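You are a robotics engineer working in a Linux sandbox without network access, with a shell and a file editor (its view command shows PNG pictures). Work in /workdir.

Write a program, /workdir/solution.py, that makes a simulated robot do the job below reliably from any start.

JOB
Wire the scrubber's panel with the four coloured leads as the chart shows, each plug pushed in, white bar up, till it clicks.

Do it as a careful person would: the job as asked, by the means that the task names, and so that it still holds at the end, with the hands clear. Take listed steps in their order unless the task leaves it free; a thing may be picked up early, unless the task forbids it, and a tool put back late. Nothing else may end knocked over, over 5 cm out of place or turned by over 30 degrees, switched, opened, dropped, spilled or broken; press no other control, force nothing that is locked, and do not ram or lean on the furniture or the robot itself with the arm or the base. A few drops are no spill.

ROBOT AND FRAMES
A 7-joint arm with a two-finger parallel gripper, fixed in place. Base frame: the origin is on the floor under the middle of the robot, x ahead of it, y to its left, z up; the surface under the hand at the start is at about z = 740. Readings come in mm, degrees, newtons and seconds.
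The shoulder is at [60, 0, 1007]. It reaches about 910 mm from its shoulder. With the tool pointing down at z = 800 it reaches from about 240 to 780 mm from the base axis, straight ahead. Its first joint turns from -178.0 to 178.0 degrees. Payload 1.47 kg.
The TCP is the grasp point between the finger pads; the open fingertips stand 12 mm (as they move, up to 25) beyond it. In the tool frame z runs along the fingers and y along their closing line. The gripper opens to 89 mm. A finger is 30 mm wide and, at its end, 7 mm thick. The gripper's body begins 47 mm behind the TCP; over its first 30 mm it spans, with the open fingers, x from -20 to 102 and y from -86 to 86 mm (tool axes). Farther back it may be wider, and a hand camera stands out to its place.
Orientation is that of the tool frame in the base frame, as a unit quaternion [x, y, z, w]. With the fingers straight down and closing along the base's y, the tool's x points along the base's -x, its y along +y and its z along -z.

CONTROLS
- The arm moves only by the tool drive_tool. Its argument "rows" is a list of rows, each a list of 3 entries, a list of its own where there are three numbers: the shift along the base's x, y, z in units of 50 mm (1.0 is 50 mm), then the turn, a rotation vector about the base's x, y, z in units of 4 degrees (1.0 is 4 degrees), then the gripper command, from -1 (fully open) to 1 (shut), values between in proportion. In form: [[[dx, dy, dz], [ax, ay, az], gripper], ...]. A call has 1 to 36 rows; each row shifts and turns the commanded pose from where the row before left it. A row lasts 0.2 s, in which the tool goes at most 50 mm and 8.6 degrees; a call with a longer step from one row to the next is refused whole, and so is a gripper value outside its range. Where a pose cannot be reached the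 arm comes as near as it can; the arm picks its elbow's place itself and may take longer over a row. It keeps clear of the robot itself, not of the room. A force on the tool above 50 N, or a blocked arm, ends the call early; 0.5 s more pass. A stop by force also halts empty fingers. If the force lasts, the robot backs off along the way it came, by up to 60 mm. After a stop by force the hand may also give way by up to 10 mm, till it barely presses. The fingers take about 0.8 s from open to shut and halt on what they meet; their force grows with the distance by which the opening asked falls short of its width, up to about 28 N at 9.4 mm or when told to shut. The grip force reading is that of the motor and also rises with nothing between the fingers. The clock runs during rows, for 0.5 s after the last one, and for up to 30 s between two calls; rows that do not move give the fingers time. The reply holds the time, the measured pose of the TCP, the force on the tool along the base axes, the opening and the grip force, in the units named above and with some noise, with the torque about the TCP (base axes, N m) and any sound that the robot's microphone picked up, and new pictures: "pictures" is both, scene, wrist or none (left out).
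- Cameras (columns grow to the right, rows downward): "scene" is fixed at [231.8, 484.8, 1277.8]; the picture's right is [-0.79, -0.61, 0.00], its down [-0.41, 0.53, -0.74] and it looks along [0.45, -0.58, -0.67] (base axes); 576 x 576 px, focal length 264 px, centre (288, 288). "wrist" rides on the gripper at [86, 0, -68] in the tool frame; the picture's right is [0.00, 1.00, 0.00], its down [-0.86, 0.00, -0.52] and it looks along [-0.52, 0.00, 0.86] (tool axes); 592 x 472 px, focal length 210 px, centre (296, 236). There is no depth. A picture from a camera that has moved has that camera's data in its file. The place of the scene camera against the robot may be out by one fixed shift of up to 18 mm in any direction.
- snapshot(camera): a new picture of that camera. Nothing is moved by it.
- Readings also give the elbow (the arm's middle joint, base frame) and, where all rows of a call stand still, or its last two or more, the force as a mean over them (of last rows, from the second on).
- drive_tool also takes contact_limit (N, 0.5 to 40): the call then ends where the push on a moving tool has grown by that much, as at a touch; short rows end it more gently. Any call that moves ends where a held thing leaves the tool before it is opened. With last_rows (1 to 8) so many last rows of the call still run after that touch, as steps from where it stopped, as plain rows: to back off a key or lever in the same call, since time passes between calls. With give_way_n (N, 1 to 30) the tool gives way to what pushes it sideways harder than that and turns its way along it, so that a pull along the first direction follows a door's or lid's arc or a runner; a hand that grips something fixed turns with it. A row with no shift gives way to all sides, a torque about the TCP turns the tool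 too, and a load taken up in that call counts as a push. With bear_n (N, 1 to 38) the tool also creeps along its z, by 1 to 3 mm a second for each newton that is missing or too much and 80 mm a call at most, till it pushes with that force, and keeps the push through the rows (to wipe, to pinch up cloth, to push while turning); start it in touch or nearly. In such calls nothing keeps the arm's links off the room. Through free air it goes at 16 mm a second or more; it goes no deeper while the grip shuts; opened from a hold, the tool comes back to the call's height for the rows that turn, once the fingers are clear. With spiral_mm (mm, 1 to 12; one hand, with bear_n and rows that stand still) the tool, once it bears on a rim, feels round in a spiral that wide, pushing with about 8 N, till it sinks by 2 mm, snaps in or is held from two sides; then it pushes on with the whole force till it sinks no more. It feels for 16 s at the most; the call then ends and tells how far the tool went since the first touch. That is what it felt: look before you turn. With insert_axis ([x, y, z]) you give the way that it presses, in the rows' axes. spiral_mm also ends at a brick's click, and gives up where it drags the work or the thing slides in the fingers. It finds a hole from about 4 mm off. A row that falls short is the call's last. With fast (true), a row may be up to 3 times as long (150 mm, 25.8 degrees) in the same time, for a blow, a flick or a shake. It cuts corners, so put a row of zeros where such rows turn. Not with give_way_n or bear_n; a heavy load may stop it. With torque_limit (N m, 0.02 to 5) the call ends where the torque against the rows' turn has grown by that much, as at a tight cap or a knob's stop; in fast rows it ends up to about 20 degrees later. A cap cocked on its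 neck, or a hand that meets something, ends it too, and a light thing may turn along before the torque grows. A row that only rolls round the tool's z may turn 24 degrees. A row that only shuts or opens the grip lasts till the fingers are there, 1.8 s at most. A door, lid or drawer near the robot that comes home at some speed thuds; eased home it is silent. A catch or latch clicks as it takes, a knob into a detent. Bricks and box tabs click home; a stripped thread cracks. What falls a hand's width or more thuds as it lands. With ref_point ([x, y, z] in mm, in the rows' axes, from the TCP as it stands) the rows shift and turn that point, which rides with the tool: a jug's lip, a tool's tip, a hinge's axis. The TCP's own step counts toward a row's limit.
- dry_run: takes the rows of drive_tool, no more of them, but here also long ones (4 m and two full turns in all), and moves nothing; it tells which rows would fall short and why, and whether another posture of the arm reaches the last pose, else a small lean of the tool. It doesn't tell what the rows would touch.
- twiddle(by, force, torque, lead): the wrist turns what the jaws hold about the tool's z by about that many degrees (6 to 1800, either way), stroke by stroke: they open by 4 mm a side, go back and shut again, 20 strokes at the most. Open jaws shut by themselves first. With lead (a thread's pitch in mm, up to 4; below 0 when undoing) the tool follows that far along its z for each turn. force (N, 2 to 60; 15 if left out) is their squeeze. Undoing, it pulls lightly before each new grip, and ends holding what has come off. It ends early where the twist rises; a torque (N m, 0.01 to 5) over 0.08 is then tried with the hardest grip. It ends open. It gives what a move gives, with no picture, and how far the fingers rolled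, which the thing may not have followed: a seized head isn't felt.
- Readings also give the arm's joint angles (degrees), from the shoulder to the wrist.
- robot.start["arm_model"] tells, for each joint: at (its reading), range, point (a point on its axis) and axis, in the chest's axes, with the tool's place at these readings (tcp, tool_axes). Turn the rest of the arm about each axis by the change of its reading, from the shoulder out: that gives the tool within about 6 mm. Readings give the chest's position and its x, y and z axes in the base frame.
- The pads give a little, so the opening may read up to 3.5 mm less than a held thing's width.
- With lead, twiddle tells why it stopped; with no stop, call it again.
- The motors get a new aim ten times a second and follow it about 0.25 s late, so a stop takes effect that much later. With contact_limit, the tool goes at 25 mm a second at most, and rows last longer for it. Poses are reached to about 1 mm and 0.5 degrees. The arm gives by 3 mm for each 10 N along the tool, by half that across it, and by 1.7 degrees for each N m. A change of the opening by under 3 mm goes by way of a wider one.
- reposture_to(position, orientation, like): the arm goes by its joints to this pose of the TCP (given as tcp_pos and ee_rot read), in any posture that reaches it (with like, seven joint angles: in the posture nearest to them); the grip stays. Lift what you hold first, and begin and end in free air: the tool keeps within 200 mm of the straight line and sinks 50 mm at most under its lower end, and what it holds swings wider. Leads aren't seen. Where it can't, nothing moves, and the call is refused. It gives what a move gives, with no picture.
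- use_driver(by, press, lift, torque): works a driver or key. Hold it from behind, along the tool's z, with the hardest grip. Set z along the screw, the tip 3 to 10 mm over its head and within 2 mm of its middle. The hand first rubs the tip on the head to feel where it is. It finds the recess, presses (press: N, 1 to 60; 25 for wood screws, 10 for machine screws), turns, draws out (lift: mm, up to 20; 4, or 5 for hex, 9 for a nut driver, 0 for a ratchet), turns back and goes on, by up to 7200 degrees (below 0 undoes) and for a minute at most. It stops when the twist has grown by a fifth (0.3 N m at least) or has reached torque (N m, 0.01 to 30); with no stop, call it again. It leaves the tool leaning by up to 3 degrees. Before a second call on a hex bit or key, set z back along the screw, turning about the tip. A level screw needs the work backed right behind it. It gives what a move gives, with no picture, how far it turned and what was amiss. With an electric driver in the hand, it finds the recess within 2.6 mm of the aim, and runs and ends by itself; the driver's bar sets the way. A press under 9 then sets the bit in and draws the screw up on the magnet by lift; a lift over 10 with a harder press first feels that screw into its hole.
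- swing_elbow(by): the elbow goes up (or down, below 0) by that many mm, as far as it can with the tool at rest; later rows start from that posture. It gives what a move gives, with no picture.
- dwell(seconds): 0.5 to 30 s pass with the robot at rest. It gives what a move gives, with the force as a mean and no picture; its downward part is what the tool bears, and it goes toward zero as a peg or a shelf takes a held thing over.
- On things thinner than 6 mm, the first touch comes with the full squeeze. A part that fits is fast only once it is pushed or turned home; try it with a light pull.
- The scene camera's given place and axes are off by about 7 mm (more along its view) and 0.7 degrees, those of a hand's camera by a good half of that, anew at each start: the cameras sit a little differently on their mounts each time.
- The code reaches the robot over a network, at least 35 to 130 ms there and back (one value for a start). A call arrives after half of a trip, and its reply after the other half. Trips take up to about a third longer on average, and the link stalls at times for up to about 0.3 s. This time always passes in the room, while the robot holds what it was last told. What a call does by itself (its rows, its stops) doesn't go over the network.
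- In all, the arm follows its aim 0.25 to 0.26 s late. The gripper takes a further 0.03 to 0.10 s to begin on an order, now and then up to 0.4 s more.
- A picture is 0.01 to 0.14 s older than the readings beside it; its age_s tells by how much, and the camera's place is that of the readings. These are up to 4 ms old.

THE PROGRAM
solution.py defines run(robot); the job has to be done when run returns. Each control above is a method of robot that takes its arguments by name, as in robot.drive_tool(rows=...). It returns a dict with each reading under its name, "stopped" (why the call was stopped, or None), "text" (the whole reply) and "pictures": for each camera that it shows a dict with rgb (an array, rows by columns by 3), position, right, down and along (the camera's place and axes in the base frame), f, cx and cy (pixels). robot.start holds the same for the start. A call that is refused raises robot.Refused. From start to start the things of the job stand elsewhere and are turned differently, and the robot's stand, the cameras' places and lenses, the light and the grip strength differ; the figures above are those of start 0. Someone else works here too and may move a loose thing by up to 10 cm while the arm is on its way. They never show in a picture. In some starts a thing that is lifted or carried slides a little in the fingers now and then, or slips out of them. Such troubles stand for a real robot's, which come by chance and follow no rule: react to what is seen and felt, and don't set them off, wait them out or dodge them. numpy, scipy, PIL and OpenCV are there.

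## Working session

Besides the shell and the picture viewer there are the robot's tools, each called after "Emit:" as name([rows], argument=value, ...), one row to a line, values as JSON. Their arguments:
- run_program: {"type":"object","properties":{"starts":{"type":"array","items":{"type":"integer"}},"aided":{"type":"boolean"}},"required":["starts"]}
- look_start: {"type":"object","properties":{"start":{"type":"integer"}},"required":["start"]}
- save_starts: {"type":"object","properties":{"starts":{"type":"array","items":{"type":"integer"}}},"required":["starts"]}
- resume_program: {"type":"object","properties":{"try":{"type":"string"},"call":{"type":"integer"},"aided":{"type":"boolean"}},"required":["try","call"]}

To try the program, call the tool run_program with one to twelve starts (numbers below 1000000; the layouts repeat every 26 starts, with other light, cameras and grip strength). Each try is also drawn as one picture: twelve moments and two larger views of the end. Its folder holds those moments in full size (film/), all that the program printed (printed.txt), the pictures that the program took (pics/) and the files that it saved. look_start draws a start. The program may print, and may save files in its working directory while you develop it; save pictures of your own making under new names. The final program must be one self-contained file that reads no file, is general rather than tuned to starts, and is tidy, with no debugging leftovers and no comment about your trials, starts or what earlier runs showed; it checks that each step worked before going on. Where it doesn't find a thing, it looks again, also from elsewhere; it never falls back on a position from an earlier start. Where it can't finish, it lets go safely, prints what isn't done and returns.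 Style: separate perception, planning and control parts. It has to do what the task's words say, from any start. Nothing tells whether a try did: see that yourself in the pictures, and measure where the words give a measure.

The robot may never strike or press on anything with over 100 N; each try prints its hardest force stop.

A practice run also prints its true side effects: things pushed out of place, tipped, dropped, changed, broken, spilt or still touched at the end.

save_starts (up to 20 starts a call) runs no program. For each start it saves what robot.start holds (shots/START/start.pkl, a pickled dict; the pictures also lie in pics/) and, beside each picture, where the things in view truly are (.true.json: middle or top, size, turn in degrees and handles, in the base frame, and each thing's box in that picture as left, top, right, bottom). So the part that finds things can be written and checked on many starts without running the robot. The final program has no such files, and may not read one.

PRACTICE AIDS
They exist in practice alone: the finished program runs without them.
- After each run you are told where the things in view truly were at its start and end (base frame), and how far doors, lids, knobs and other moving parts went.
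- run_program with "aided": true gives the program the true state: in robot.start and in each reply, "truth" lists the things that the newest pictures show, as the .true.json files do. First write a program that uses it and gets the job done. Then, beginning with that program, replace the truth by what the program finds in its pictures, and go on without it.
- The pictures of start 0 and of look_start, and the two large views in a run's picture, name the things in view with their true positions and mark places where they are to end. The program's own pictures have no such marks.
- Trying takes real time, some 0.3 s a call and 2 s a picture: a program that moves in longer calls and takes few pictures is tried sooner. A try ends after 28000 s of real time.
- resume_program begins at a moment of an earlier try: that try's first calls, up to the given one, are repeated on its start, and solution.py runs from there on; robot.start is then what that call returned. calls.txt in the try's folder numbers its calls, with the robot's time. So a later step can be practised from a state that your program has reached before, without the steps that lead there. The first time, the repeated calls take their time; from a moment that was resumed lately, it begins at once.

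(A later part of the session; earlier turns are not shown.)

```bash
cd /workdir && cat src/c_plugs.py
```

```text
# ---- Plugs ---------------------------------------------------------------------------

def plug_parts():
    """The convex parts of a plug, each as its corner points."""
    back, front, wide, high, bevel = PLUG_BACK, PLUG_FRONT, PLUG_HALF_WIDTH, PLUG_HALF_HEIGHT, 1.2
    full = [(back, front), (-wide, wide), (-high, high)]
    inset = [(low + bevel, top - bevel) for low, top in full]
    body = [corners(*(full[k] if k == axis else inset[k] for k in range(3))) for axis in range(3)]

    def rings(*sections):
        angles = np.arange(8) * np.pi / 4
        return np.array([(x, r * np.cos(a), r * np.sin(a)) for x, r in sections for a in angles])

    parts = {
        "body": np.concatenate(body),
        "nose": corners((front, PLUG_TIP), (-8.4, 8.4), (-5.4, 5.4)),
        "rib": corners((front, PLUG_TIP), (-2.5, 2.5), (5.0, 7.8)),
        "bar": corners((0.5, front), (-2.5, 2.5), (high + 0.2,)),
        "boot": rings((back, 4.8), (PLUG_TAIL, 3.4)),
        "cable": rings((PLUG_TAIL, 2.3), (PLUG_TAIL - 10, 2.3)),
    }
    for axis, side in itertools.product(range(3), (0, 1)):
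        parts[axis, side] = corners(*((full[k][side],) if k == axis else full[k] for k in range(3)))
    return parts


PLUG_PARTS = plug_parts()


class Patch:
    """The piece of a picture around one plug, to be compared with drawings of a plug."""

    # What the layers of a drawing are expected to hold of the lead's colour and of grey:
    # background, the body's three faces in sight, bar, black parts, cable.
    EXPECTED = np.array([[0, 0.85], [0.8, 0], [0.8, 0], [0.8, 0], [0, 1.3], [0, 0.3], [0.85, 0]])
    FIRMNESS = np.array([0.3, 0.02, 0.02, 0.02, 0.2, 1.0, 0.05])

    def __init__(self, view, colour, middle, on_table=True, in_hand=False):
        """Only on the table is the background plain; elsewhere little but the colour counts."""
        self.view, self.weights = view, np.array([1.0, 0.6 if on_table else 0.05])
        radius = 36.0 if on_table else 30.0
        ball = middle + radius * corners(*[(-0.62, 0.62)] * 3)
        outline = view.project(np.concatenate([ball, middle + radius * np.r_[np.eye(3), -np.eye(3)]]))
        inside = np.zeros(view.grey.shape, np.uint8)
        cv2.fillConvexPoly(inside, cv2.convexHull(np.clip(outline, -999, 1999).astype(np.int32)), 1)
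        stride = max(1, int(np.sqrt(inside.sum() / 1500)))
        foreign = sum(mask for name, mask in view.leads.items() if name != colour).astype(np.uint8)
        usable = (inside > 0) & (cv2.dilate(foreign, np.ones((5, 5), np.uint8)) == 0)
        rows, columns = np.nonzero((usable if in_hand else usable & view.free)[::stride, ::stride])
        self.pixels = np.stack([columns, rows], axis=1) * float(stride)
        smooth = cv2.GaussianBlur(view.tint, (0, 0), 0.5 * stride)[::stride, ::stride]
        basis = np.stack([COLOURS[colour], np.ones(3)])
        self.content = smooth[rows, columns] @ np.linalg.pinv(basis)
        self.blur = 0.55 * np.hypot(0.8, 0.5 * stride)
        self.area = max(len(rows), 1)
        self.firmness = self.FIRMNESS * self.area * (0.04 if on_table else 0.002)

    def _cover(self, outline):
        hull = cv2.convexHull(outline.astype(np.float32))[:, 0].astype(float)
        if len(hull) < 3:
            return np.zeros(len(self.pixels))
        normal = (np.roll(hull, -1, axis=0) - hull)[:, ::-1] * [1, -1]
        normal /= np.linalg.norm(normal, axis=1, keepdims=True)
        outside = (normal @ self.pixels.T - (hull * normal).sum(axis=1)[:, None]).max(axis=0)
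        return 0.5 - 0.5 * np.tanh(outside / (2 * self.blur))

    def draw(self, plug):
        """How much of each pixel each layer covers, with the plug at this pose."""
        camera = inverse(plug) @ self.view.camera
        eye = camera[:3, 3]

        def cover(part):
            return self._cover(self.view.project(PLUG_PARTS[part], camera))

        layers = np.zeros((len(self.EXPECTED), len(self.pixels)))
        layers[0] = 1

        def paint(layer, share):
            layers[:] *= 1 - share
            layers[layer] += share

        def paint_end(front):
            if front:
                paint(5, np.maximum(cover("nose"), cover("rib")))
            else:
                paint(6, cover("cable"))
                paint(5, cover("boot"))

        in_front = {True: eye[0] > PLUG_FRONT, False: eye[0] < PLUG_BACK}
        for front in (True, False):
            if not in_front[front]:
                paint_end(front)
        shown = [in_front[True] or in_front[False], abs(eye[1]) > PLUG_HALF_WIDTH,
                 abs(eye[2]) > PLUG_HALF_HEIGHT]
        faces = np.array([(cover((axis, int(eye[axis] > 0))) + 1e-4) * shown[axis] for axis in range(3)])
        body = cover("body")
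        layers *= 1 - body
        layers[1:4] += body * faces / (faces.sum(axis=0) + 1e-9)
        if eye[2] > PLUG_HALF_HEIGHT:
            paint(4, cover("bar"))
        for front in (True, False):
            if in_front[front]:
                paint_end(front)
        return layers

    def misfit(self, plug):
        """The difference between the picture and the best shading of a plug at this pose."""
        layers = self.draw(plug)
        system = layers @ layers.T + np.diag(self.firmness)
        change = np.linalg.solve(system, layers @ (self.content - layers.T @ self.EXPECTED))
        errors = np.concatenate([layers.T @ (self.EXPECTED + change) - self.content,
                                 np.sqrt(self.firmness)[:, None] * change]) * self.weights
        return (errors / np.sqrt(1 + np.abs(errors) / 0.3)).ravel()

    def blank_cost(self):
        """What is left unexplained if there is no plug at all."""
        errors = (self.content - [0, np.median(self.content[:, 1])]) * self.weights
        return (errors ** 2 / (1 + np.abs(errors) / 0.3)).sum()


def refine_plug(patches, start, freedom, rounds=8):
    """Adjusts a plug's pose to the patches. Returns the pose and what is left unexplained.

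    freedom tells how far each of the six ways to move (in the plug's frame) may plausibly go.
    """
    free = np.flatnonzero(freedom)
    stiffness = 0.35 / np.asarray(freedom, float)[free]
    probe = np.array([0.2, 0.2, 0.2, 0.8, 0.8, 0.8])[free]

    def place(x):
        step = np.zeros(6)
        step[free] = x
        return start @ nudge(step)

    def misfit(x):
        return np.concatenate([patch.misfit(place(x)) for patch in patches] + [stiffness * x])

    x = np.zeros(len(free))
    errors = misfit(x)
    for _ in range(rounds):
        slopes = np.stack([(misfit(x + step) - errors) / step.sum() for step in np.diag(probe)], axis=1)
        step = -np.linalg.lstsq(slopes, errors, rcond=None)[0]
        trials = [(x + gain * step, misfit(x + gain * step)) for gain in (1.0, 2.0)]
        better = min(trials, key=lambda trial: trial[1] @ trial[1])
        if better[1] @ better[1] > 0.9995 * (errors @ errors):
            break
        x, errors = better
    return place(x), float(errors @ errors)


@dataclass(eq=False)
class Plug:
    colour: str
    pose: np.ndarray
    match: float        # the share of the picture's contrast there that a plug explains

    @property
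    def place(self):
        return self.pose[:3, 3]

    @property
    def vague(self):
        """Whether little more than its place is known."""
        return self.match < (0.66 if self.upright else 0.75)

    @property
    def roll(self):
        return np.degrees(np.arctan2(self.pose[2, 1], self.pose[2, 2]))

    @property
    def pitch(self):
        return np.degrees(np.arcsin(self.pose[2, 0]))

    @property
    def upright(self):
        return abs(self.roll) < 45 and abs(self.pitch) < 30

    @property
    def tilt(self):
        """The roll away from the nearest of its faces; zero if too small to be told."""
        tilt = (self.roll + 45) % 90 - 45
        return tilt if abs(tilt) > 6 else 0.0

    @property
    def half_height(self):
        return PLUG_HALF_WIDTH if 45 < abs(self.roll) < 135 else PLUG_HALF_HEIGHT

    @property
    def propped(self):
        """Whether something lies under it."""
        return self.place[2] > self.half_height + 2 or self.tilt != 0 or abs(self.pitch) > 6


def patches_of(views, colour, middle, on_table=True, others=()):
    """The patches of those views that show this spot, the best first, with other plugs left out."""
    near = middle + corners((-14, 14), (-14, 14), (0,))
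    views = [view for view in views if view.sees(view.project(near)[None]).all()]
    views.sort(key=lambda view: np.linalg.norm(view.camera[:3, 3] - middle))
    patches = [Patch(view.without(bulk_of(others)), colour, middle, on_table) for view in views[:3]]
    return [patch for patch in patches if patch.area > 100]


def bulk_of(plugs):
    """Convex solids that hide plugs at these poses."""
    return [transform(plug, 1.15 * PLUG_PARTS[part]) for plug in plugs for part in ("body", "nose", "boot")]


def freedom_for(patches):
    """One view cannot tell a plug's height."""
    return [15, 15, 15, 40, 40, 40] if len(patches) > 1 else [15, 15, 1, 5, 5, 40]


def fit_plug(patches, colour, start):
    """The plug that explains the patches best; it lies flat unless they clearly say otherwise."""
    fit, cost = refine_plug(patches, start, freedom_for(patches))
    if fit[2, 2] > 0.95 and fit[2, 3] < 2 * PLUG_HALF_HEIGHT:
        flat, flat_cost = refine_plug(patches, pose([*fit[:2, 3], PLUG_HALF_HEIGHT], heading(fit)), [15, 15, 0.6, 0, 0, 40])
        if flat_cost < (1.1 if len(patches) > 1 else 1.3) * cost:
            fit, cost = flat, flat_cost
    return Plug(colour, fit, 1 - cost / sum(patch.blank_cost() for patch in patches))


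def measure_plug(views, colour, middle, known=(), others=()):
    """Fits a plug, lying any way up, to what the views show around this spot.

    A plug that the last look showed there is tried first, as it may not have moved.
    """
    patches = patches_of(views, colour, middle, others=others)
    if len(patches) < (2 if middle[2] > PLUG_HALF_WIDTH + 2 else 1):
        return None
    for plug in known:
        if plug.colour == colour and plug.match > 0.8 and np.linalg.norm(plug.place - middle) < 12:
            again = fit_plug(patches, colour, plug.pose)
            if again.match > max(0.8, plug.match - 0.04) and np.allclose(again.pose[:3, :3], plug.pose[:3, :3], atol=0.1):
                return again
    guesses = []
    for roll in (0, 90, -90, 180) + (45, -45) * int(middle[2] > PLUG_HALF_WIDTH + 2):
        height = PLUG_HALF_WIDTH if abs(roll) == 90 else PLUG_HALF_HEIGHT
        poses = [pose([*middle[:2], max(height, middle[2])], yaw, 0, roll) for yaw in range(0, 360, 20)]
        start = min(poses, key=lambda guess: (patches[0].misfit(guess) ** 2).sum())
        guesses += [start] if roll else [start, start @ pose(yaw=180)]
    rough = [refine_plug(patches[:2], guess, freedom_for(patches), rounds=3) for guess in guesses]
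    rough.sort(key=lambda fit: fit[1])
    close = [fit[0] for fit in rough[:3] if fit[1] < 1.3 * rough[0][1]]
    return max((fit_plug(patches, colour, guess) for guess in close), key=lambda plug: plug.match)


def coloured_blobs(views, colour, height):
    """Places at this height over the table where this colour is as thick as a plug, the plainest first.

    Each comes with the step from it to either end of its blob.
    """
    grid = plane_grid(HeightMap.XS, HeightMap.YS, height)
    disc = cv2.getStructuringElement(cv2.MORPH_ELLIPSE, (11, 11)).astype(np.float32)
    total, weight = np.zeros(grid.shape[:2]), np.zeros(grid.shape[:2])
    for view in views:
        pixels, eye = view.project(grid), view.camera[:3, 3]
        behind = eye + (grid - eye) * eye[2] / (eye[2] - height)
        nearness = (200 / np.linalg.norm(grid - eye, axis=2)) ** 6
        nearness *= cv2.filter2D(view.read(view.free, pixels), -1, disc / disc.sum()) > 0.7
        nearness *= (behind[..., 0] > TABLE_FRONT) & (np.abs(behind[..., 1]) < TABLE_HALF_WIDTH)
        total += nearness * cv2.filter2D(view.read(view.leads[colour] & view.free, pixels), -1, disc / disc.sum())
        weight += nearness
    thickness = cv2.GaussianBlur(total / (weight + 1e-4), (0, 0), 2.0) * HeightMap.open_table()
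    thick, blobs = grid[thickness > 0.36], []
    while thickness.max() > 0.36 and len(blobs) < 5:
        row, column = np.unravel_index(thickness.argmax(), thickness.shape)
        blobs.append((grid[row, column], thick[np.linalg.norm(thick - grid[row, column], axis=1) < 55]))
        cv2.circle(thickness, (int(column), int(row)), 10, 0, -1)
    return blobs


def measure_pair(views, colour, blob):
    """Fits two plugs that lie side by side to a blob, each with the other one left out."""
    middle = blob.mean(axis=0)
    _, spread, axes = np.linalg.svd(blob - middle, full_matrices=False)
    step = axes[0] * max(10.0, 0.9 * spread[0] / np.sqrt(len(blob)))
    places, plugs = [middle + step, middle - step], [None, Plug(colour, pose(middle - step), 0.0)]
    for index in (0, 1, 0):
        plugs[index] = measure_plug(views, colour, places[index], others=[plugs[1 - index].pose])
        if plugs[index] is None:
            return []
        places[index] = plugs[index].place
    return plugs if distance(plugs[0].pose, plugs[1].pose) > 14 else []


def find_plugs(views, colour, count, seated, known=()):
    """Up to count loose plugs of this colour: on the table, or else hanging on cables above it."""
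    views = [view.without(bulk_of(socket_pose(socket) for socket in seated)) for view in views]
    found = []
    for height in (PLUG_HALF_HEIGHT, 24.0, 42.0):
        for index, (spot, blob) in enumerate(coloured_blobs(views, colour, height)):
            sure = [plug for plug in found if plug.match > 0.74]
            if len(sure) >= count:
                return sure[:count]
            if any(np.linalg.norm((plug.place - spot)[:2]) < 12 + 0.7 * abs(plug.place[2] - height) for plug in sure):
                continue
            plugs = [measure_plug(views, colour, spot, known, [plug.pose for plug in sure])]
            if count > 1 and not sure and not index and plugs[0] and plugs[0].match < 0.74:
                plugs += measure_pair(views, colour, blob)
            for plug in plugs:
                if plug and plug.match > 0.4 and plug.place[2] > 4:
                    rivals = [other for other in found if distance(plug.pose, other.pose) < 14 + 10 * other.vague]
                    if all(plug.match > other.match for other in rivals):
                        found = sorted([other for other in found if other not in rivals] + [plug], key=lambda p: -p.match)
    found = found[:count]
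    if len(found) == 2 and distance(found[0].pose, found[1].pose) < 60:
        for index, plug in enumerate(found):
            patches = patches_of(views, colour, plug.place, others=[found[1 - index].pose])
            found[index] = fit_plug(patches, colour, plug.pose) if patches else plug
    return found


def find_seated(views, wiring):
    """For each socket that is well in sight: the plug of its colour that sticks in it, or None."""
    found = {}
    for socket, colour in enumerate(wiring):
        home = socket_pose(socket)
        near = [view for view in views if distance(view.camera, home) < 330]
        patches = patches_of(near, colour, home[:3, 3] - [4, 0, 0], on_table=False)[:2]
        if not patches:
            continue
        found[socket] = None
        if (patches[0].content[:, 0] > 0.25).mean() > 0.05:
            fits = [refine_plug(patches, shifted(home, [x, 0, 0]), [10, 0.5, 0.2, 0, 2, 0]) for x in (0, -8)]
            fit, cost = min(fits, key=lambda fit: fit[1])
            plug = Plug(colour, fit, 1 - cost / sum(patch.blank_cost() for patch in patches))
            offset = plug.place - home[:3, 3]
            log("      socket", socket, offset.round(1), round(plug.pitch, 1), "match", round(plug.match, 2), len(patches))
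            if plug.match > 0.6 and -13 < offset[0] < 4 and np.abs(offset[1:]).max() < 4:
                found[socket] = plug
    return found


def measure_held(view, colour, hand, expected):
    """The pose, in the hand's frame, of the plug between the fingers; None if there is none.

    One picture tells the plug's bearing well, but its distance and pitch only roughly. So the
    distance stays as expected, and so does the pitch unless it has clearly changed.
    """
    patch = Patch(view, colour, transform(hand, expected[:3, 3]), on_table=False, in_hand=True)
    if (patch.content[:, 0] > 0.25).mean() < 0.04:
        return None
    starts = [hand @ expected @ pose([x, 0, z]) for x, z in ((0, 0), (4, 3), (-4, -4))]
    fits = [refine_plug([patch], start, [15, 1, 15, 0, 40, 0]) for start in starts]
    seen = inverse(hand) @ min(fits, key=lambda fit: fit[1])[0]
    eye = transform(inverse(hand), view.camera[:3, 3])
    sight = (seen[:3, 3] - eye) / np.linalg.norm(seen[:3, 3] - eye)
    turn = np.degrees(Rotation.from_matrix(seen[:3, :3] @ expected[:3, :3].T).magnitude())
    log("   in hand: off", (seen[:3, 3] - expected[:3, 3]).round(1), "pitch", round(Plug("", seen, 0).pitch - Plug("", expected, 0).pitch, 1))
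    held = (seen if turn > 8 else expected).copy()
    held[:3, 3] = eye + sight * ((expected[:3, 3] - eye) @ sight)
    return held


def held_by_touch(held, hand, error):
    """Slides a held plug's pose along the camera's line of sight, so that its x changes by error."""
    sight = held[:3, 3] - CAMERA_IN_HAND
    return shifted(held, sight * np.clip(error, -6, 6) / (hand[0, :3] @ sight))


# ---- What lies on the table ----------------------------------------------------------

class HeightMap:
    """Heights above the table around the panel's front, in cells of 2 mm."""

    XS, YS = np.arange(-400.0, 200, 2), np.arange(-620.0, 620, 2)

    def __init__(self, heights=None):
        self.heights = np.zeros((len(self.XS), len(self.YS)), np.float32) if heights is None else heights

    @classmethod
    def open_table(cls):
        """Marks the cells before and beside the panel."""
        return cls.XS[:, None] < np.where(np.abs(cls.YS) < 345, 10, 110)

    def cells(self, points):
        return (np.asarray(points)[..., :2] - [self.XS[0], self.YS[0]]) / 2

    def at(self, points):
        cells = np.round(self.cells(points)).astype(int)
        return self.heights[np.clip(cells[..., 0], 0, len(self.XS) - 1),
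                            np.clip(cells[..., 1], 0, len(self.YS) - 1)]

    def outline(self, points):
        mask = np.zeros(self.heights.shape, np.uint8)
        hull = cv2.convexHull(np.round(self.cells(points)[:, ::-1] * 16).astype(np.int32))
        return cv2.fillConvexPoly(mask, hull, 1, shift=4) > 0

    def add(self, points):
        """Adds a convex solid, given by its corners, with all that is under it."""
        inside = self.outline(points)
        self.heights[inside] = np.maximum(self.heights[inside], points[:, 2].max())


def colour_codes(view):
    """For each pixel: 0 if the hand hides it, 1 if it shows no lead, else 2 + the lead's index."""
    codes = view.free.astype(np.uint8)
    for grow in (3, 1):
        for index, mask in enumerate(view.leads.values()):
            codes[(cv2.dilate(mask.astype(np.uint8), np.ones((grow, grow), np.uint8)) > 0) & view.free] = 2 + index
    return codes


def map_leads(views):
    """Where each lead lies and how high: a place is taken where all views agree on its colour."""
    levels = np.arange(-9.0, 58, 3)
    xs = HeightMap.XS[HeightMap.XS < 110]
    votes = np.zeros((1 + len(COLOURS), len(levels), len(xs), len(HeightMap.YS)), np.uint8)
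    for view in views:
        codes = colour_codes(view)
        near = np.flatnonzero(np.abs(HeightMap.YS - view.camera[1, 3]) < 1.3 * view.camera[2, 3])
        for index, level in enumerate(levels):
            pixels = np.clip(view.project(plane_grid(xs, HeightMap.YS[near], level)), -9, 9999)
            seen = cv2.remap(codes, pixels.astype(np.float32), None, cv2.INTER_NEAREST)
            for code, count in enumerate(votes[:, index], start=1):
                count[:, near[0]:near[-1] + 1] += seen == code
    possible = (votes[0] == 0) & HeightMap.open_table()[:len(xs)]
    maps = {}
    for name, count in zip(COLOURS, votes[1:]):
        taken = possible & (count > 1)
        pieces, _ = ndimage.label(taken, np.ones((3, 3, 3)))
        for label, box in enumerate(ndimage.find_objects(pieces), start=1):
            afloat = levels[box[0].start] > 6
            if afloat and max(side.stop - side.start for side in box[1:]) < 12:
                taken[box] &= pieces[box] != label
        middle = np.tensordot(levels.astype(np.float32), taken, 1) / np.maximum(taken.sum(axis=0), 1)
        glimpsed = (possible & (count == 1))[np.searchsorted(levels, 3)]
        maps[name] = HeightMap()
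        maps[name].heights[:len(xs)] = np.where(taken.any(axis=0) & (middle > -4), np.maximum(middle + 2, 4), 4 * glimpsed)
    return maps


def trace_cable(lead, plug, length=140.0, step=6.0):
    """Poses along the cable from this plug's tail on, each with its x axis toward the plug."""
    if plug.vague:
        guesses = (Plug(plug.colour, pose(plug.place, yaw), 1.0) for yaw in range(0, 360, 20))
        return max((trace_cable(lead, guess, length, step) for guess in guesses),
                   key=lambda course: distance(course[:12][-1], plug.pose) if course else 0)
    support = HeightMap(cv2.GaussianBlur((lead.heights > 0).astype(np.float32), (0, 0), 1.2))
    point, yaw = transform(plug.pose, [PLUG_TAIL, 0, 0]), heading(plug.pose)
    turns = np.arange(-30.0, 31, 5)
    course, unseen = [], []
    while len(course) * step < length and len(unseen) < 4:
        scores = sum(support.at(point - ahead * step * direction(yaw + turns)) for ahead in (1, 1.5, 2)) / 3
        yaw += turns[(scores - 0.003 * np.abs(turns)).argmax()]
        point = point - step * direction(yaw)
        unseen.append(pose([*point[:2], max(lead.at(point), 4) - 2], yaw))
        if support.at(point) > 0.3:
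            course, unseen = course + unseen, []
    return course
```

```bash
cd /workdir && cat src/d_planning.py
```

```text
# ======================================================================================
# Planning
# ======================================================================================

CARRY_Z = 70.0          # a carried plug passes over those that are already in
SAFE_Z = 150.0          # at this height the hand passes over the whole panel
LEAD_SPAN = 340.0       # how far apart a lead's plugs may be without a pull on its cable
DETOUR = 10.0           # the cost of handling a plug once more before it can be put in


class Reach:
    """What the arm can reach.

    The last joint's stop lies just where the camera faces the robot, so the wrist is always
    wound to one side (+1 or -1) of it, and gets only a little past the stop by swinging the elbow.
    """

    UPPER_ARM, FOREARM, FOREARM_KINK, WRIST_OFFSET, WRIST_TO_TCP = 297.7, 351.2, 12.75, 76.0, 247.0

    def __init__(self, panel, side):
        self.panel, self.side = panel, side
        self.shoulder = transform(inverse(panel), SHOULDER)

    def slack(self, hand, side):
        """Positive if the arm reaches this pose with room to spare; in about degrees."""
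        turns = -side * np.radians(np.arange(8.0, 150, 6))
        outward = np.outer(np.cos(turns), hand[:3, 0]) + np.outer(np.sin(turns), hand[:3, 1])
        arm = hand[:3, 3] + self.WRIST_TO_TCP * hand[:3, 2] - self.WRIST_OFFSET * outward - self.shoulder
        length = np.linalg.norm(arm, axis=1)
        cosine = (self.FOREARM ** 2 + length ** 2 - self.UPPER_ARM ** 2) / (2 * self.FOREARM * length)
        swing = np.degrees(np.arccos(np.clip(cosine, -1, 1))) + self.FOREARM_KINK
        across = (np.cross(outward, hand[:3, 2]) * arm).sum(axis=1)
        needed = np.abs(np.degrees(np.arctan2(across, (outward * arm).sum(axis=1))))
        return np.minimum.reduce([0.82 * swing - needed, (638 - length) / 2, (length - 200) / 2]).max()

    def choose_side(self, hands):
        """The side that serves all these poses best, and its cost (infinite if neither does)."""
        costs = {}
        for side in (self.side, -self.side):
            slack = min(self.slack(hand, side) for hand in hands)
            costs[side] = np.inf if slack <= 0 else 0.4 * max(0, 6 - slack) + 0.5 * (side != self.side)
        side = min(costs, key=costs.get)
        return side, costs[side]

    def bearing(self, place):
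        """The direction from the shoulder to this place."""
        offset = place - self.shoulder
        return np.degrees(np.arctan2(offset[1], offset[0]))

    def overhead(self, hand, side):
        """This pose at the safe height, and drawn toward the shoulder if that is too far out."""
        lifted = shifted(hand, [0, 0, max(0, SAFE_Z - hand[2, 3])])
        inward = -direction(self.bearing(hand[:3, 3]))
        choices = [shifted(lifted, back * inward) for back in range(0, 61, 15)]
        return next((choice for choice in choices if self.slack(choice, side) > 2), lifted)

    def viewpoint(self, camera, yaw, pitch):
        """A pose of the hand that brings the camera as nearly as can be to this place and turn."""
        bearing = self.bearing(camera)
        toward = np.sign(wrap(bearing + 30 * self.side - yaw))
        changes = itertools.product(range(0, 121, 6), range(0, 31, 6), range(-80, 241, 40))
        for turn, lean, nearer in sorted(changes, key=lambda c: c[0] + 2 * c[1] + abs(c[2])):
            hand = pose(camera - nearer * direction(bearing), yaw + toward * turn, pitch + lean) @ pose(-CAMERA_IN_HAND)
            if self.slack(hand, self.side) > 3:
                return hand
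        return None


# ---- What is in the way --------------------------------------------------------------

@functools.lru_cache(maxsize=None)
def hand_underside(gap):
    """Points all over the undersides of the hand's parts, and points between the fingertips."""
    body = [((-22, 22), (-gap / 2 - 54, gap / 2 + 54), (42,)), ((-104, -20), (-28, 28), (46,)),
            ((-60, 60), (-60, 60), (85,)), ((-100, 100), (-100, 100), (190,))]
    points = []
    for (x0, x1), (y0, y1), (z, *_) in finger_boxes(gap) + body:
        step = 2.5 if z < -10 else 6.0 if z < 50 else 20.0
        xs, ys = (np.linspace(a, b, int((b - a) / step) + 2) for a, b in ((x0, x1), (y0, y1)))
        points.append(plane_grid(xs, ys, z).reshape(-1, 3))
    between = plane_grid(np.linspace(-15, 15, 13), np.linspace(-gap / 2, gap / 2, 13), -FINGER_LENGTH)
    return np.concatenate(points), between.reshape(-1, 3)


def backed_off(hand):
    """The pose from which the fingers slide down over what they are to hold."""
    return shifted(hand, 22 * np.cross(direction(heading(hand)), hand[:3, 1]))


def plug_outline(plug, margin=0.0):
    """Corner points around a plug, from its tip to its tail."""
    wide, high = PLUG_HALF_WIDTH + margin, PLUG_HALF_HEIGHT
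    return transform(plug, np.concatenate([
        corners((PLUG_BACK - margin, PLUG_TIP + margin), (-wide, wide), (-high, high)),
        corners((PLUG_TAIL - margin,), (-3 - margin, 3 + margin), (0,))]))


@functools.lru_cache(maxsize=None)
def panel_heights():
    panel = HeightMap()
    panel.add(corners((1, 200), (-344, 344), (7,)))
    panel.add(corners((LABEL_X - 3, 200), (-333, 333), (92,)))
    panel.add(corners((48, 200), (-333, 333), (140,)))
    panel.add(corners((170, 200), (-720, 720), (400,)))
    for y in SOCKET_Y:
        panel.add(corners((-1, LABEL_X), (y - 17, y + 17), (SOCKET_Z + 15,)))
    return panel.heights


@dataclass
class Table:
    """All that one look along the panel has shown."""
    leads: dict         # colour: HeightMap
    loose: list         # plugs on the table
    seated: dict        # socket: the plug in it

    def anchored(self, colour):
        """Whether both ends of this lead are in their sockets."""
        return sum(plug.colour == colour for plug in self.seated.values()) == 2


class Surroundings:
    """What is in the hand's way when it handles one plug: solid things, and cables that give."""

    def __init__(self, table, plug):
        self.table, self.plug = table, plug
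        self.solid = HeightMap(panel_heights().copy())
        for other in table.loose + list(table.seated.values()):
            if other is not plug:
                self.solid.add(plug_outline(other.pose, 0.5))
        self.own_cable = trace_cable(table.leads[plug.colour], plug)
        own = table.leads[plug.colour].heights.copy()
        own[self.solid.outline(plug_outline(plug.pose, 6))] = 0
        for piece in [plug.pose @ pose([PLUG_TAIL - 6, 0, 0])] + self.own_cable:
            own[self.solid.outline(transform(piece, corners((-7, 7), (-7, 7), (0,))))] = 0
        others = [lead.heights for colour, lead in table.leads.items() if colour != plug.colour]
        self.cables = HeightMap(np.maximum.reduce(others + [own]))
        self.loops = HeightMap(sum((lead.heights for colour, lead in table.leads.items() if table.anchored(colour)),
                                   HeightMap().heights))

    def collides(self, hand, gap):
        """Whether the hand meets something solid at this pose or on its way straight down to it."""
        points = transform(hand, hand_underside(gap)[0])
        return bool((self.solid.at(points) > points[:, 2]).any())

    def snag(self, hand, gap):
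        """The cost of the cables that the hand would press down or catch between its fingers."""
        if self.collides(hand, gap) or self.collides(backed_off(hand), gap):
            return np.inf
        pressed, caught = (np.maximum(self.cables.at(points) - points[:, 2] - 1, 0)
                           for points in (transform(hand, part) for part in hand_underside(gap)))
        return 0.3 * (np.minimum(pressed / 4, 1) + pressed / 20).sum() + 0.9 * np.minimum(caught / 4, 1).sum()

    def hooks(self, hands):
        """Whether the fingers, going through these poses, catch a lead that is in at both ends."""
        tips = np.concatenate([transform(hand, hand_underside(22.0)[1]) for hand in hands])
        return (self.loops.at(tips) > np.maximum(tips[:, 2] - 2, 0)).sum() > 4

    def cover(self):
        """The cost of the cables that would be lifted with the plug."""
        top = plane_grid(np.arange(PLUG_TAIL - 6, PLUG_TIP, 2.5), np.arange(-7.5, 8, 2.5), 0).reshape(-1, 3)
        on_body = top[:, 0] > PLUG_BACK
        any_cable, loop = (cables.at(transform(self.plug.pose, top)) > self.plug.place[2] + np.where(on_body, 7, 3)
                           for cables in (self.cables, self.loops))
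        return (any_cable * np.where(on_body, 1.2, 0.4) + 0.8 * loop).sum()

    def burden(self):
        """The cost of the other plugs that lie on this one's cable and would be scooped up by it."""
        lead, cost = self.table.leads[self.plug.colour], 0.0
        for other in self.table.loose:
            if other.colour != self.plug.colour and other.propped:
                heights = lead.heights[lead.outline(plug_outline(other.pose, 9))]
                if ((heights > 0) & (heights < other.place[2] + 4)).sum() > 5:
                    cost += DETOUR * np.clip(2 - distance(other.pose, self.plug.pose) / 130, 0.2, 1.2)
        return cost

    def clutter(self, spot):
        """The cost of having a plug lie at this pose."""
        points = transform(spot, plane_grid(np.arange(-30.0, 31, 4), np.arange(-28.0, 29, 4), 0).reshape(-1, 3))
        brink = max(0, TABLE_FRONT + 100 - spot[0, 3]) / 20
        return 0.3 * (self.solid.at(points) > 0).sum() + 0.012 * self.cables.at(points).sum() + brink ** 3


# ---- Grasps --------------------------------------------------------------------------

@dataclass
class Grasp:
    plug: Plug
    hand: np.ndarray
    gap: float          # the opening with which the fingers come down
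    cost: float
    part: str           # where the fingers go: "body", "boot" or "cable"
    proper: bool = False    # whether the plug can be pushed home with this grasp

    def held(self):
        """The plug's pose in the hand once the fingers have squared its body."""
        held = inverse(self.hand) @ self.plug.pose
        forward = held[:3, 0] * [1, 0, 1] / np.hypot(held[0, 0], held[2, 0])
        side = np.abs(held[1, 1:3]).argmax()
        across = np.array([0.0, np.sign(held[1, 1 + side]), 0.0])
        axes = [across, np.cross(forward, across)] if side == 0 else [np.cross(across, forward), across]
        held[:3, :3], held[1, 3] = np.stack([forward] + axes, axis=1), 0
        return held

    def carrying(self, start, goal):
        """Poses of the hand that take the plug from under the sockets, up, along the panel, and down."""
        beneath = max(0, plug_outline(start)[:, 0].max() + 7) if abs(start[1, 3]) < SOCKET_Y[0] + 45 else 0
        freed = shifted(start, [-beneath, 0, 3])
        lifted, over = (shifted(end, [0, 0, max(CARRY_Z - end[2, 3], 15)]) for end in (freed, goal))
        away = [shifted(end, [min(0, -60 - end[0, 3]), 0, 0]) for end in (lifted, over)]
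        return [plug @ inverse(self.held) for plug in (freed, lifted, *away, over, goal)]


def hand_astride(place, yaw, gap, front, below, floor, lean=0.0, roll=0.0):
    """The hand astride a line through this place.

    Its fingers reach front past the place and below under it, but stay floor above the table.
    """
    axes = pose(yaw=yaw, roll=roll)[:3, :3]
    hand = pose(place, yaw, 0, roll) @ pose(pitch=lean)
    wide = gap / 2 + FINGER_THICKNESS
    tips = corners((-FINGER_HALF_WIDTH, FINGER_HALF_WIDTH), (-wide, wide), (-FINGER_LENGTH,))
    local = transform(pose(pitch=lean), tips)
    hand = shifted(hand, axes @ [front - local[:, 0].max(), 0, -below - local[:, 2].min()])
    return shifted(hand, axes[:, 2] * max(0, floor - transform(hand, tips)[:, 2].min()) / axes[2, 2])


def body_grasps(around, rolls=(0,)):
    """The ways to take a plug by its body that hit nothing solid, the best first."""
    plug = around.plug
    if plug.vague:
        return []
    pitch = plug.pitch if abs(plug.pitch) > 6 else 0.0
    rooms = ((14, 0), (9, 1), (5, 4))
    fronts = ((9.5, 0), (5, 1.5), (0, 4), (-6, 8), (18, 3), (28, 8))
    postures = ((0, 0), (0, 8), (0, 14), (0, 20), (180, 0))
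    found = []
    for (room, room_cost), (front, front_cost), (back, lean), roll, tip in itertools.product(
            rooms, fronts, postures, {plug.tilt + roll for roll in rolls} | {plug.tilt / 2}, (1.5, 6.0)):
        askew = abs(roll - plug.tilt)
        if (lean > 10 or askew) and (tip > 2 or front < 5):
            continue
        gap = room + (22.0 if plug.half_height == PLUG_HALF_HEIGHT else 16.0)
        sense = -1 if back else 1
        hand = hand_astride(plug.place, heading(plug.pose) + back, gap, front, plug.half_height + 1 - tip, tip,
                            lean + sense * pitch, sense * roll)
        shallow = transform(inverse(hand), plug.place)[2] < -FINGER_LENGTH - 2
        cost = room_cost + front_cost + 0.4 * (tip - 1.5) + 0.1 * lean + 0.3 * askew + 6 * shallow + around.snag(hand, gap)
        proper = plug.upright and not back and 0 <= front < 10 and askew < 5
        found.append(Grasp(plug, hand, gap, cost, "body", proper))
    return sorted((grasp for grasp in found if grasp.cost < np.inf), key=lambda grasp: grasp.cost)


def cable_grasps(around):
    """The ways to take a plug's cable that hit nothing solid, the best first."""
    found = []
    for index, piece in list(enumerate(around.own_cable))[2::2]:
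        for gap, back, roll in itertools.product((22.0, 14.0), (0, 180), (0, -10, 10)):
            hand = hand_astride(piece[:3, 3], heading(piece) + back, gap, FINGER_HALF_WIDTH, 8, 0.3, 0, roll)
            cost = 2 + 0.25 * index + 0.3 * (22 - gap) + 0.5 * abs(roll) + 2 * bool(back) + around.snag(hand, gap)
            found.append(Grasp(around.plug, hand, gap, cost, "cable"))
    return sorted((grasp for grasp in found if grasp.cost < np.inf), key=lambda grasp: grasp.cost)


# ---- Steps ---------------------------------------------------------------------------

@dataclass
class Errand:
    """A loose plug, the socket that it is meant for, and the pose of its lead's other plug."""
    plug: Plug
    socket: int
    partner: np.ndarray


@dataclass
class Step:
    """Take hold and follow a path; then push the plug into a socket, or just let go."""
    kind: str
    grasp: Grasp
    path: list
    side: int
    cost: float
    socket: int = None
    further: tuple = ()     # poses after the path that the arm has to reach in order to push


def cheapest(steps):
    return min((step for step in steps if step and step.cost < np.inf), key=lambda step: step.cost, default=None)


def before_socket(socket):
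    return shifted(socket_pose(socket), [-21, 0, 0.6])


def sprung_back(spot, anchor):
    """How a plug laid at this pose comes to lie, as the cable from its seated partner turns it."""
    chord = (spot - anchor)[:2, 3]
    bow = np.clip(103 - 0.22 * np.linalg.norm(chord), 0, 90)
    return pose(spot[:3, 3], np.degrees(np.arctan2(chord[1], chord[0])) - np.sign(chord[1]) * bow)


class Planner:
    """Chooses the next step from what lies on the table."""

    def __init__(self, reach, table, wiring, tried):
        """tried holds the earlier steps that did not bring a plug home; their like is avoided."""
        self.reach, self.table, self.wiring, self.tried = reach, table, wiring, tried

    def step(self, kind, grasp, path, cost, socket=None, further=()):
        """Makes a step, and adds the costs of its grasp and of reaching it all."""
        side, strain = self.reach.choose_side([grasp.hand, shifted(grasp.hand, [0, 0, 70]), *path[-2:], *further])
        for old in self.tried:
            if (old.kind, old.grasp.part) == (kind, grasp.part) and distance(old.grasp.plug.pose, grasp.plug.pose) < 25:
                same_grasp = np.abs(old.grasp.hand - grasp.hand)[:3].dot([30, 30, 30, 1]).max() < 4
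                cost += 2 + 3 * same_grasp + 2 * (distance(old.path[-1], path[-1]) < 40)
        return Step(kind, grasp, path, side, cost + grasp.cost + strain, socket, tuple(further))

    def insertion(self, around, grasps, socket):
        """The best of these grasps with which the arm also reaches the socket."""
        best = None
        for grasp in grasps:
            if grasp.proper and (best is None or grasp.cost < best.cost):
                entered, beyond = (shifted(socket_pose(socket), [x, 0, 0]) @ inverse(grasp.held) for x in (-3, 8))
                if not around.collides(entered, 22.0):
                    path = grasp.carrying(grasp.plug.pose, before_socket(socket))
                    best = cheapest([best, self.step("insert", grasp, path, 0, socket, [beyond])])
        return best

    def pressing(self, socket):
        """Pushing a plug that sticks in its socket home, with the fingertips astride its boot."""
        if sum(old.kind == "press" and old.socket == socket for old in self.tried) > 3:
            return None
        plug, gap, steps = self.table.seated[socket], 13.0, []
        around, home = Surroundings(self.table, plug), socket_pose(socket)
        for lean in (4, 10, 16, 22):
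            pressed = hand_astride(home[:3, 3], 0, gap, PLUG_BACK, 5, 0, lean)
            hand = shifted(pressed, [min(plug.place[0] - home[0, 3], -3) - 6, 0, 0])
            grasp = Grasp(plug, hand, gap, 0.1 * lean + around.snag(hand, gap), "boot")
            steps.append(self.step("press", grasp, [pressed], 0, socket, [shifted(pressed, [8, 0, 0])]))
        return cheapest(steps)

    def putting_down(self, grasp, start):
        """The path that lays a plug, which is held at this pose before a socket, on a free place near by."""
        around, paths = Surroundings(self.table, grasp.plug), []
        for x, y in itertools.product(range(-160, -59, 20), range(-100, 101, 20)):
            spot = pose([x, start[1, 3] + y, PLUG_HALF_HEIGHT + 1.5])
            path = grasp.carrying(start, spot)
            strain = max(0, 3 - self.reach.slack(path[-1], self.reach.side))
            paths.append((around.clutter(spot) + 0.015 * distance(spot, start) + strain, path))
        return min(paths, key=lambda path: path[0])[1]

    def prospect(self, errand, around, spot):
        """The cost of having the plug lie at this pose, from where it has to be put in later."""
        if errand.partner[2, 3] == SOCKET_Z:
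            spot = sprung_back(spot, errand.partner)
        plug = Plug(errand.plug.colour, spot, 1.0)
        hands = {lean: hand_astride(plug.place, heading(spot), 36, 9.5, 7.5, 1.5, lean) for lean in (0, 14, 20)}
        grasps = [Grasp(plug, hand, 36, 0.1 * lean, "body", True) for lean, hand in hands.items()]
        onward = self.insertion(around, grasps, errand.socket)
        far = distance(spot, socket_pose(errand.socket))
        taut = max(0, distance(spot, errand.partner) - LEAD_SPAN)
        return around.clutter(spot) + (onward.cost if onward else DETOUR) + 0.01 * far + 0.1 * taut

    def laying(self, errand, around, grasps):
        """Carrying the plug to a free place.

        One that does not lie bar up is let go half turned over; its cable does the rest.
        """
        plug = errand.plug
        face = 90 * round(plug.roll / 90)
        releases = [(3.5 - turn / 10, pose([0, 0, 12], roll=face - turn * np.sign(face))) for turn in (35, 10)]
        releases = releases if face else [(0, pose([0, 0, 1.5]))]
        spots = [pose([x, SOCKET_Y[errand.socket] + y, PLUG_HALF_HEIGHT], yaw) for x, y, yaw in
                 itertools.product(range(-220, -69, 30), range(-150, 151, 30), range(-45, 46, 15))]
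        side_of_partner = np.sign(plug.place[1] - errand.partner[1, 3])
        spots = [spot for spot in spots if (spot[1, 3] - errand.partner[1, 3]) * side_of_partner > 50]
        spots.sort(key=lambda spot: around.clutter(spot) + 0.01 * distance(spot, plug.pose) + 0.02 * abs(heading(spot)))
        spots = sorted(((self.prospect(errand, around, spot), spot) for spot in spots[:80]), key=lambda s: s[0])
        best = None
        for grasp in grasps if spots else ():
            if best and grasp.cost + spots[0][0] >= best.cost:
                break
            if self.reach.choose_side([grasp.hand])[1] < np.inf:
                for (cost, spot), (extra, release) in itertools.product(spots[:30], releases):
                    path = grasp.carrying(plug.pose, spot @ release)
                    best = cheapest([best, self.step("lay", grasp, path, cost + extra)])
        return best

    def dragging(self, errand, around, grasps):
        """Drawing the plug backward over the table, by its body or its cable, from under other things."""
        plug = errand.plug
        grasps = [grasp for grasp in grasps if self.reach.choose_side([grasp.hand])[1] < np.inf]
        steps = []
        for grasp in sorted(grasps, key=lambda grasp: grasp.cost)[:6]:
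            trail = [plug.pose] + (around.own_cable if grasp.part == "cable" else [])
            trail = trail[:1 + np.argmin([distance(piece, shifted(grasp.hand, [0, 0, -25])) for piece in trail])]
            raised = shifted(grasp.hand, [0, 0, 5])
            hanging = max(0, transform(grasp.hand, hand_underside(grasp.gap)[0])[:, 2].min() - 8)
            for turn, length in itertools.product(range(-60, 61, 30), (45, 75, 105)):
                way = pose(trail[-1][:3, 3], heading(trail[-1]) + turn)
                onward = trail[1:] + [way @ pose([-back, 0, 0]) for back in range(6, length + 1, 6)]
                spot = next((piece for piece in onward if distance(piece, plug.pose) >= length), onward[-1]).copy()
                spot[2, 3] = PLUG_HALF_HEIGHT
                sweep = [shifted(raised, -back * way[:3, 0]) for back in range(15, length + 1, 15)]
                cost = 0.15 * sum(around.snag(hand, 22.0 if grasp.part == "body" else 5.0) for hand in sweep)
                cost += 2 * DETOUR * around.hooks(sweep) + 0.02 * abs(turn) + 0.01 * length
                cost += self.prospect(errand, around, spot)
                steps.append(self.step("drag", grasp, [raised, sweep[-1], shifted(sweep[-1], [0, 0, -4 - hanging])], cost))
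        return cheapest(steps)

    def remedy(self, errand, around):
        """A step that makes it easier to put this plug in."""
        grasps = body_grasps(around, rolls=(0, -8, 8, -15, 15))
        drag = self.dragging(errand, around, grasps + cable_grasps(around))
        lay = self.laying(errand, around, grasps)
        if drag:
            drag.cost += 2.0 if errand.plug.upright else DETOUR
        if lay:
            lay.cost += around.cover() + around.burden()
        return cheapest([drag, lay])

    def errands(self):
        """Gives each loose plug its socket, left to left, so that no lead gets a loop."""
        errands = []
        for colour in COLOURS:
            sockets = [socket for socket, wanted in enumerate(self.wiring) if wanted == colour]
            empty = [socket for socket in sockets if socket not in self.table.seated]
            loose = [plug for plug in self.table.loose if plug.colour == colour]
            loose.sort(key=lambda plug: -transform(plug.pose, [-70, 0, 0])[1])
            if len(loose) == len(empty) == 2:
                errands += [Errand(loose[0], empty[0], loose[1].pose), Errand(loose[1], empty[1], loose[0].pose)]
            elif loose and empty:
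                socket = min(empty, key=lambda socket: abs(SOCKET_Y[socket] - loose[0].place[1]))
                errands.append(Errand(loose[0], socket, socket_pose(sum(sockets) - socket)))
        return errands

    def next_step(self):
        """The most promising step for the loose plugs, or None."""
        errands = self.errands()
        options, best = [], None
        for errand, regret in zip(errands, regrets(errands)):
            around = Surroundings(self.table, errand.plug)
            step = self.insertion(around, body_grasps(around), errand.socket)
            log("      option", errand.plug.colour, errand.socket, "regret %.1f cover %.1f burden %.1f" % (regret, around.cover(), around.burden()), step and round(float(step.cost), 1))
            if step:
                step.cost += regret + around.cover() + around.burden()
            options.append((regret, errand, around))
            best = cheapest([best, step])
        for regret, errand, around in sorted(options, key=lambda option: option[0]):
            if best is None or best.cost > DETOUR + regret + 3:
                step = self.remedy(errand, around)
                log("      remedy", errand.plug.colour, errand.socket, step and (step.kind, step.grasp.part, round(float(step.cost), 1)))
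                if step:
                    step.cost = DETOUR + regret + 0.6 * step.cost
                best = cheapest([best, step])
        return best


# ---- The order of the plugs ----------------------------------------------------------

def cable_course(one, other):
    """Points of a curve along which a cable will roughly lie, with its plugs at these poses."""
    t = np.linspace(0, 1, 40)[:, None]
    for bulge in range(300, 0, -15):
        a, b, c, d = (transform(plug, [PLUG_TAIL - back, 0, 0])[:2]
                      for plug, back in ((one, 0), (one, bulge), (other, bulge), (other, 0)))
        points = (1 - t) ** 3 * a + 3 * (1 - t) ** 2 * t * b + 3 * (1 - t) * t ** 2 * c + t ** 3 * d
        if np.linalg.norm(np.diff(points, axis=0), axis=1).sum() < CABLE_LENGTH - 10:
            break
    return points


def regrets(errands):
    """For each errand: how much more trouble is to be expected in all if it is done first.

    Trouble comes where a plug is carried past its partner (a loop), where it drags its partner
    along, and where a cable comes to lie across a plug that has yet to be taken.
    """
    everything = frozenset(range(len(errands)))
    leads = {frozenset(i for i in everything if errands[i].plug.colour == colour) for colour in COLOURS}

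    @functools.lru_cache(maxsize=None)
    def covering(moved):
        first, *second = (errands[i] for i in moved)
        course = cable_course(socket_pose(first.socket), socket_pose(second[0].socket) if second else first.partner)
        gaps = [np.linalg.norm(course - errand.plug.place[:2], axis=1).min() for errand in errands]
        return DETOUR * np.exp(-(np.array(gaps) / 30) ** 2)

    def trouble(index, done):
        errand, cost = errands[index], 0.0
        for lead in leads:
            if lead & done and index not in lead:
                cost += covering(lead & done)[index]
            elif index in lead and len(lead - done) == 2:
                start, goal = (y - errand.partner[1, 3] for y in (errand.plug.place[1], SOCKET_Y[errand.socket]))
                cost += 3 * DETOUR * np.clip((20 - goal * np.sign(start)) / 50, 0, 1)
                cost += 0.03 * max(0, distance(socket_pose(errand.socket), errand.partner) - LEAD_SPAN)
        return cost

    @functools.lru_cache(maxsize=None)
    def still_to_come(done):
        return min((trouble(i, done) + still_to_come(done | {i}) for i in everything - done), default=0.0)

    nothing = frozenset()
    return [trouble(i, nothing) + still_to_come(frozenset([i])) - still_to_come(nothing) for i in range(len(errands))]
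```

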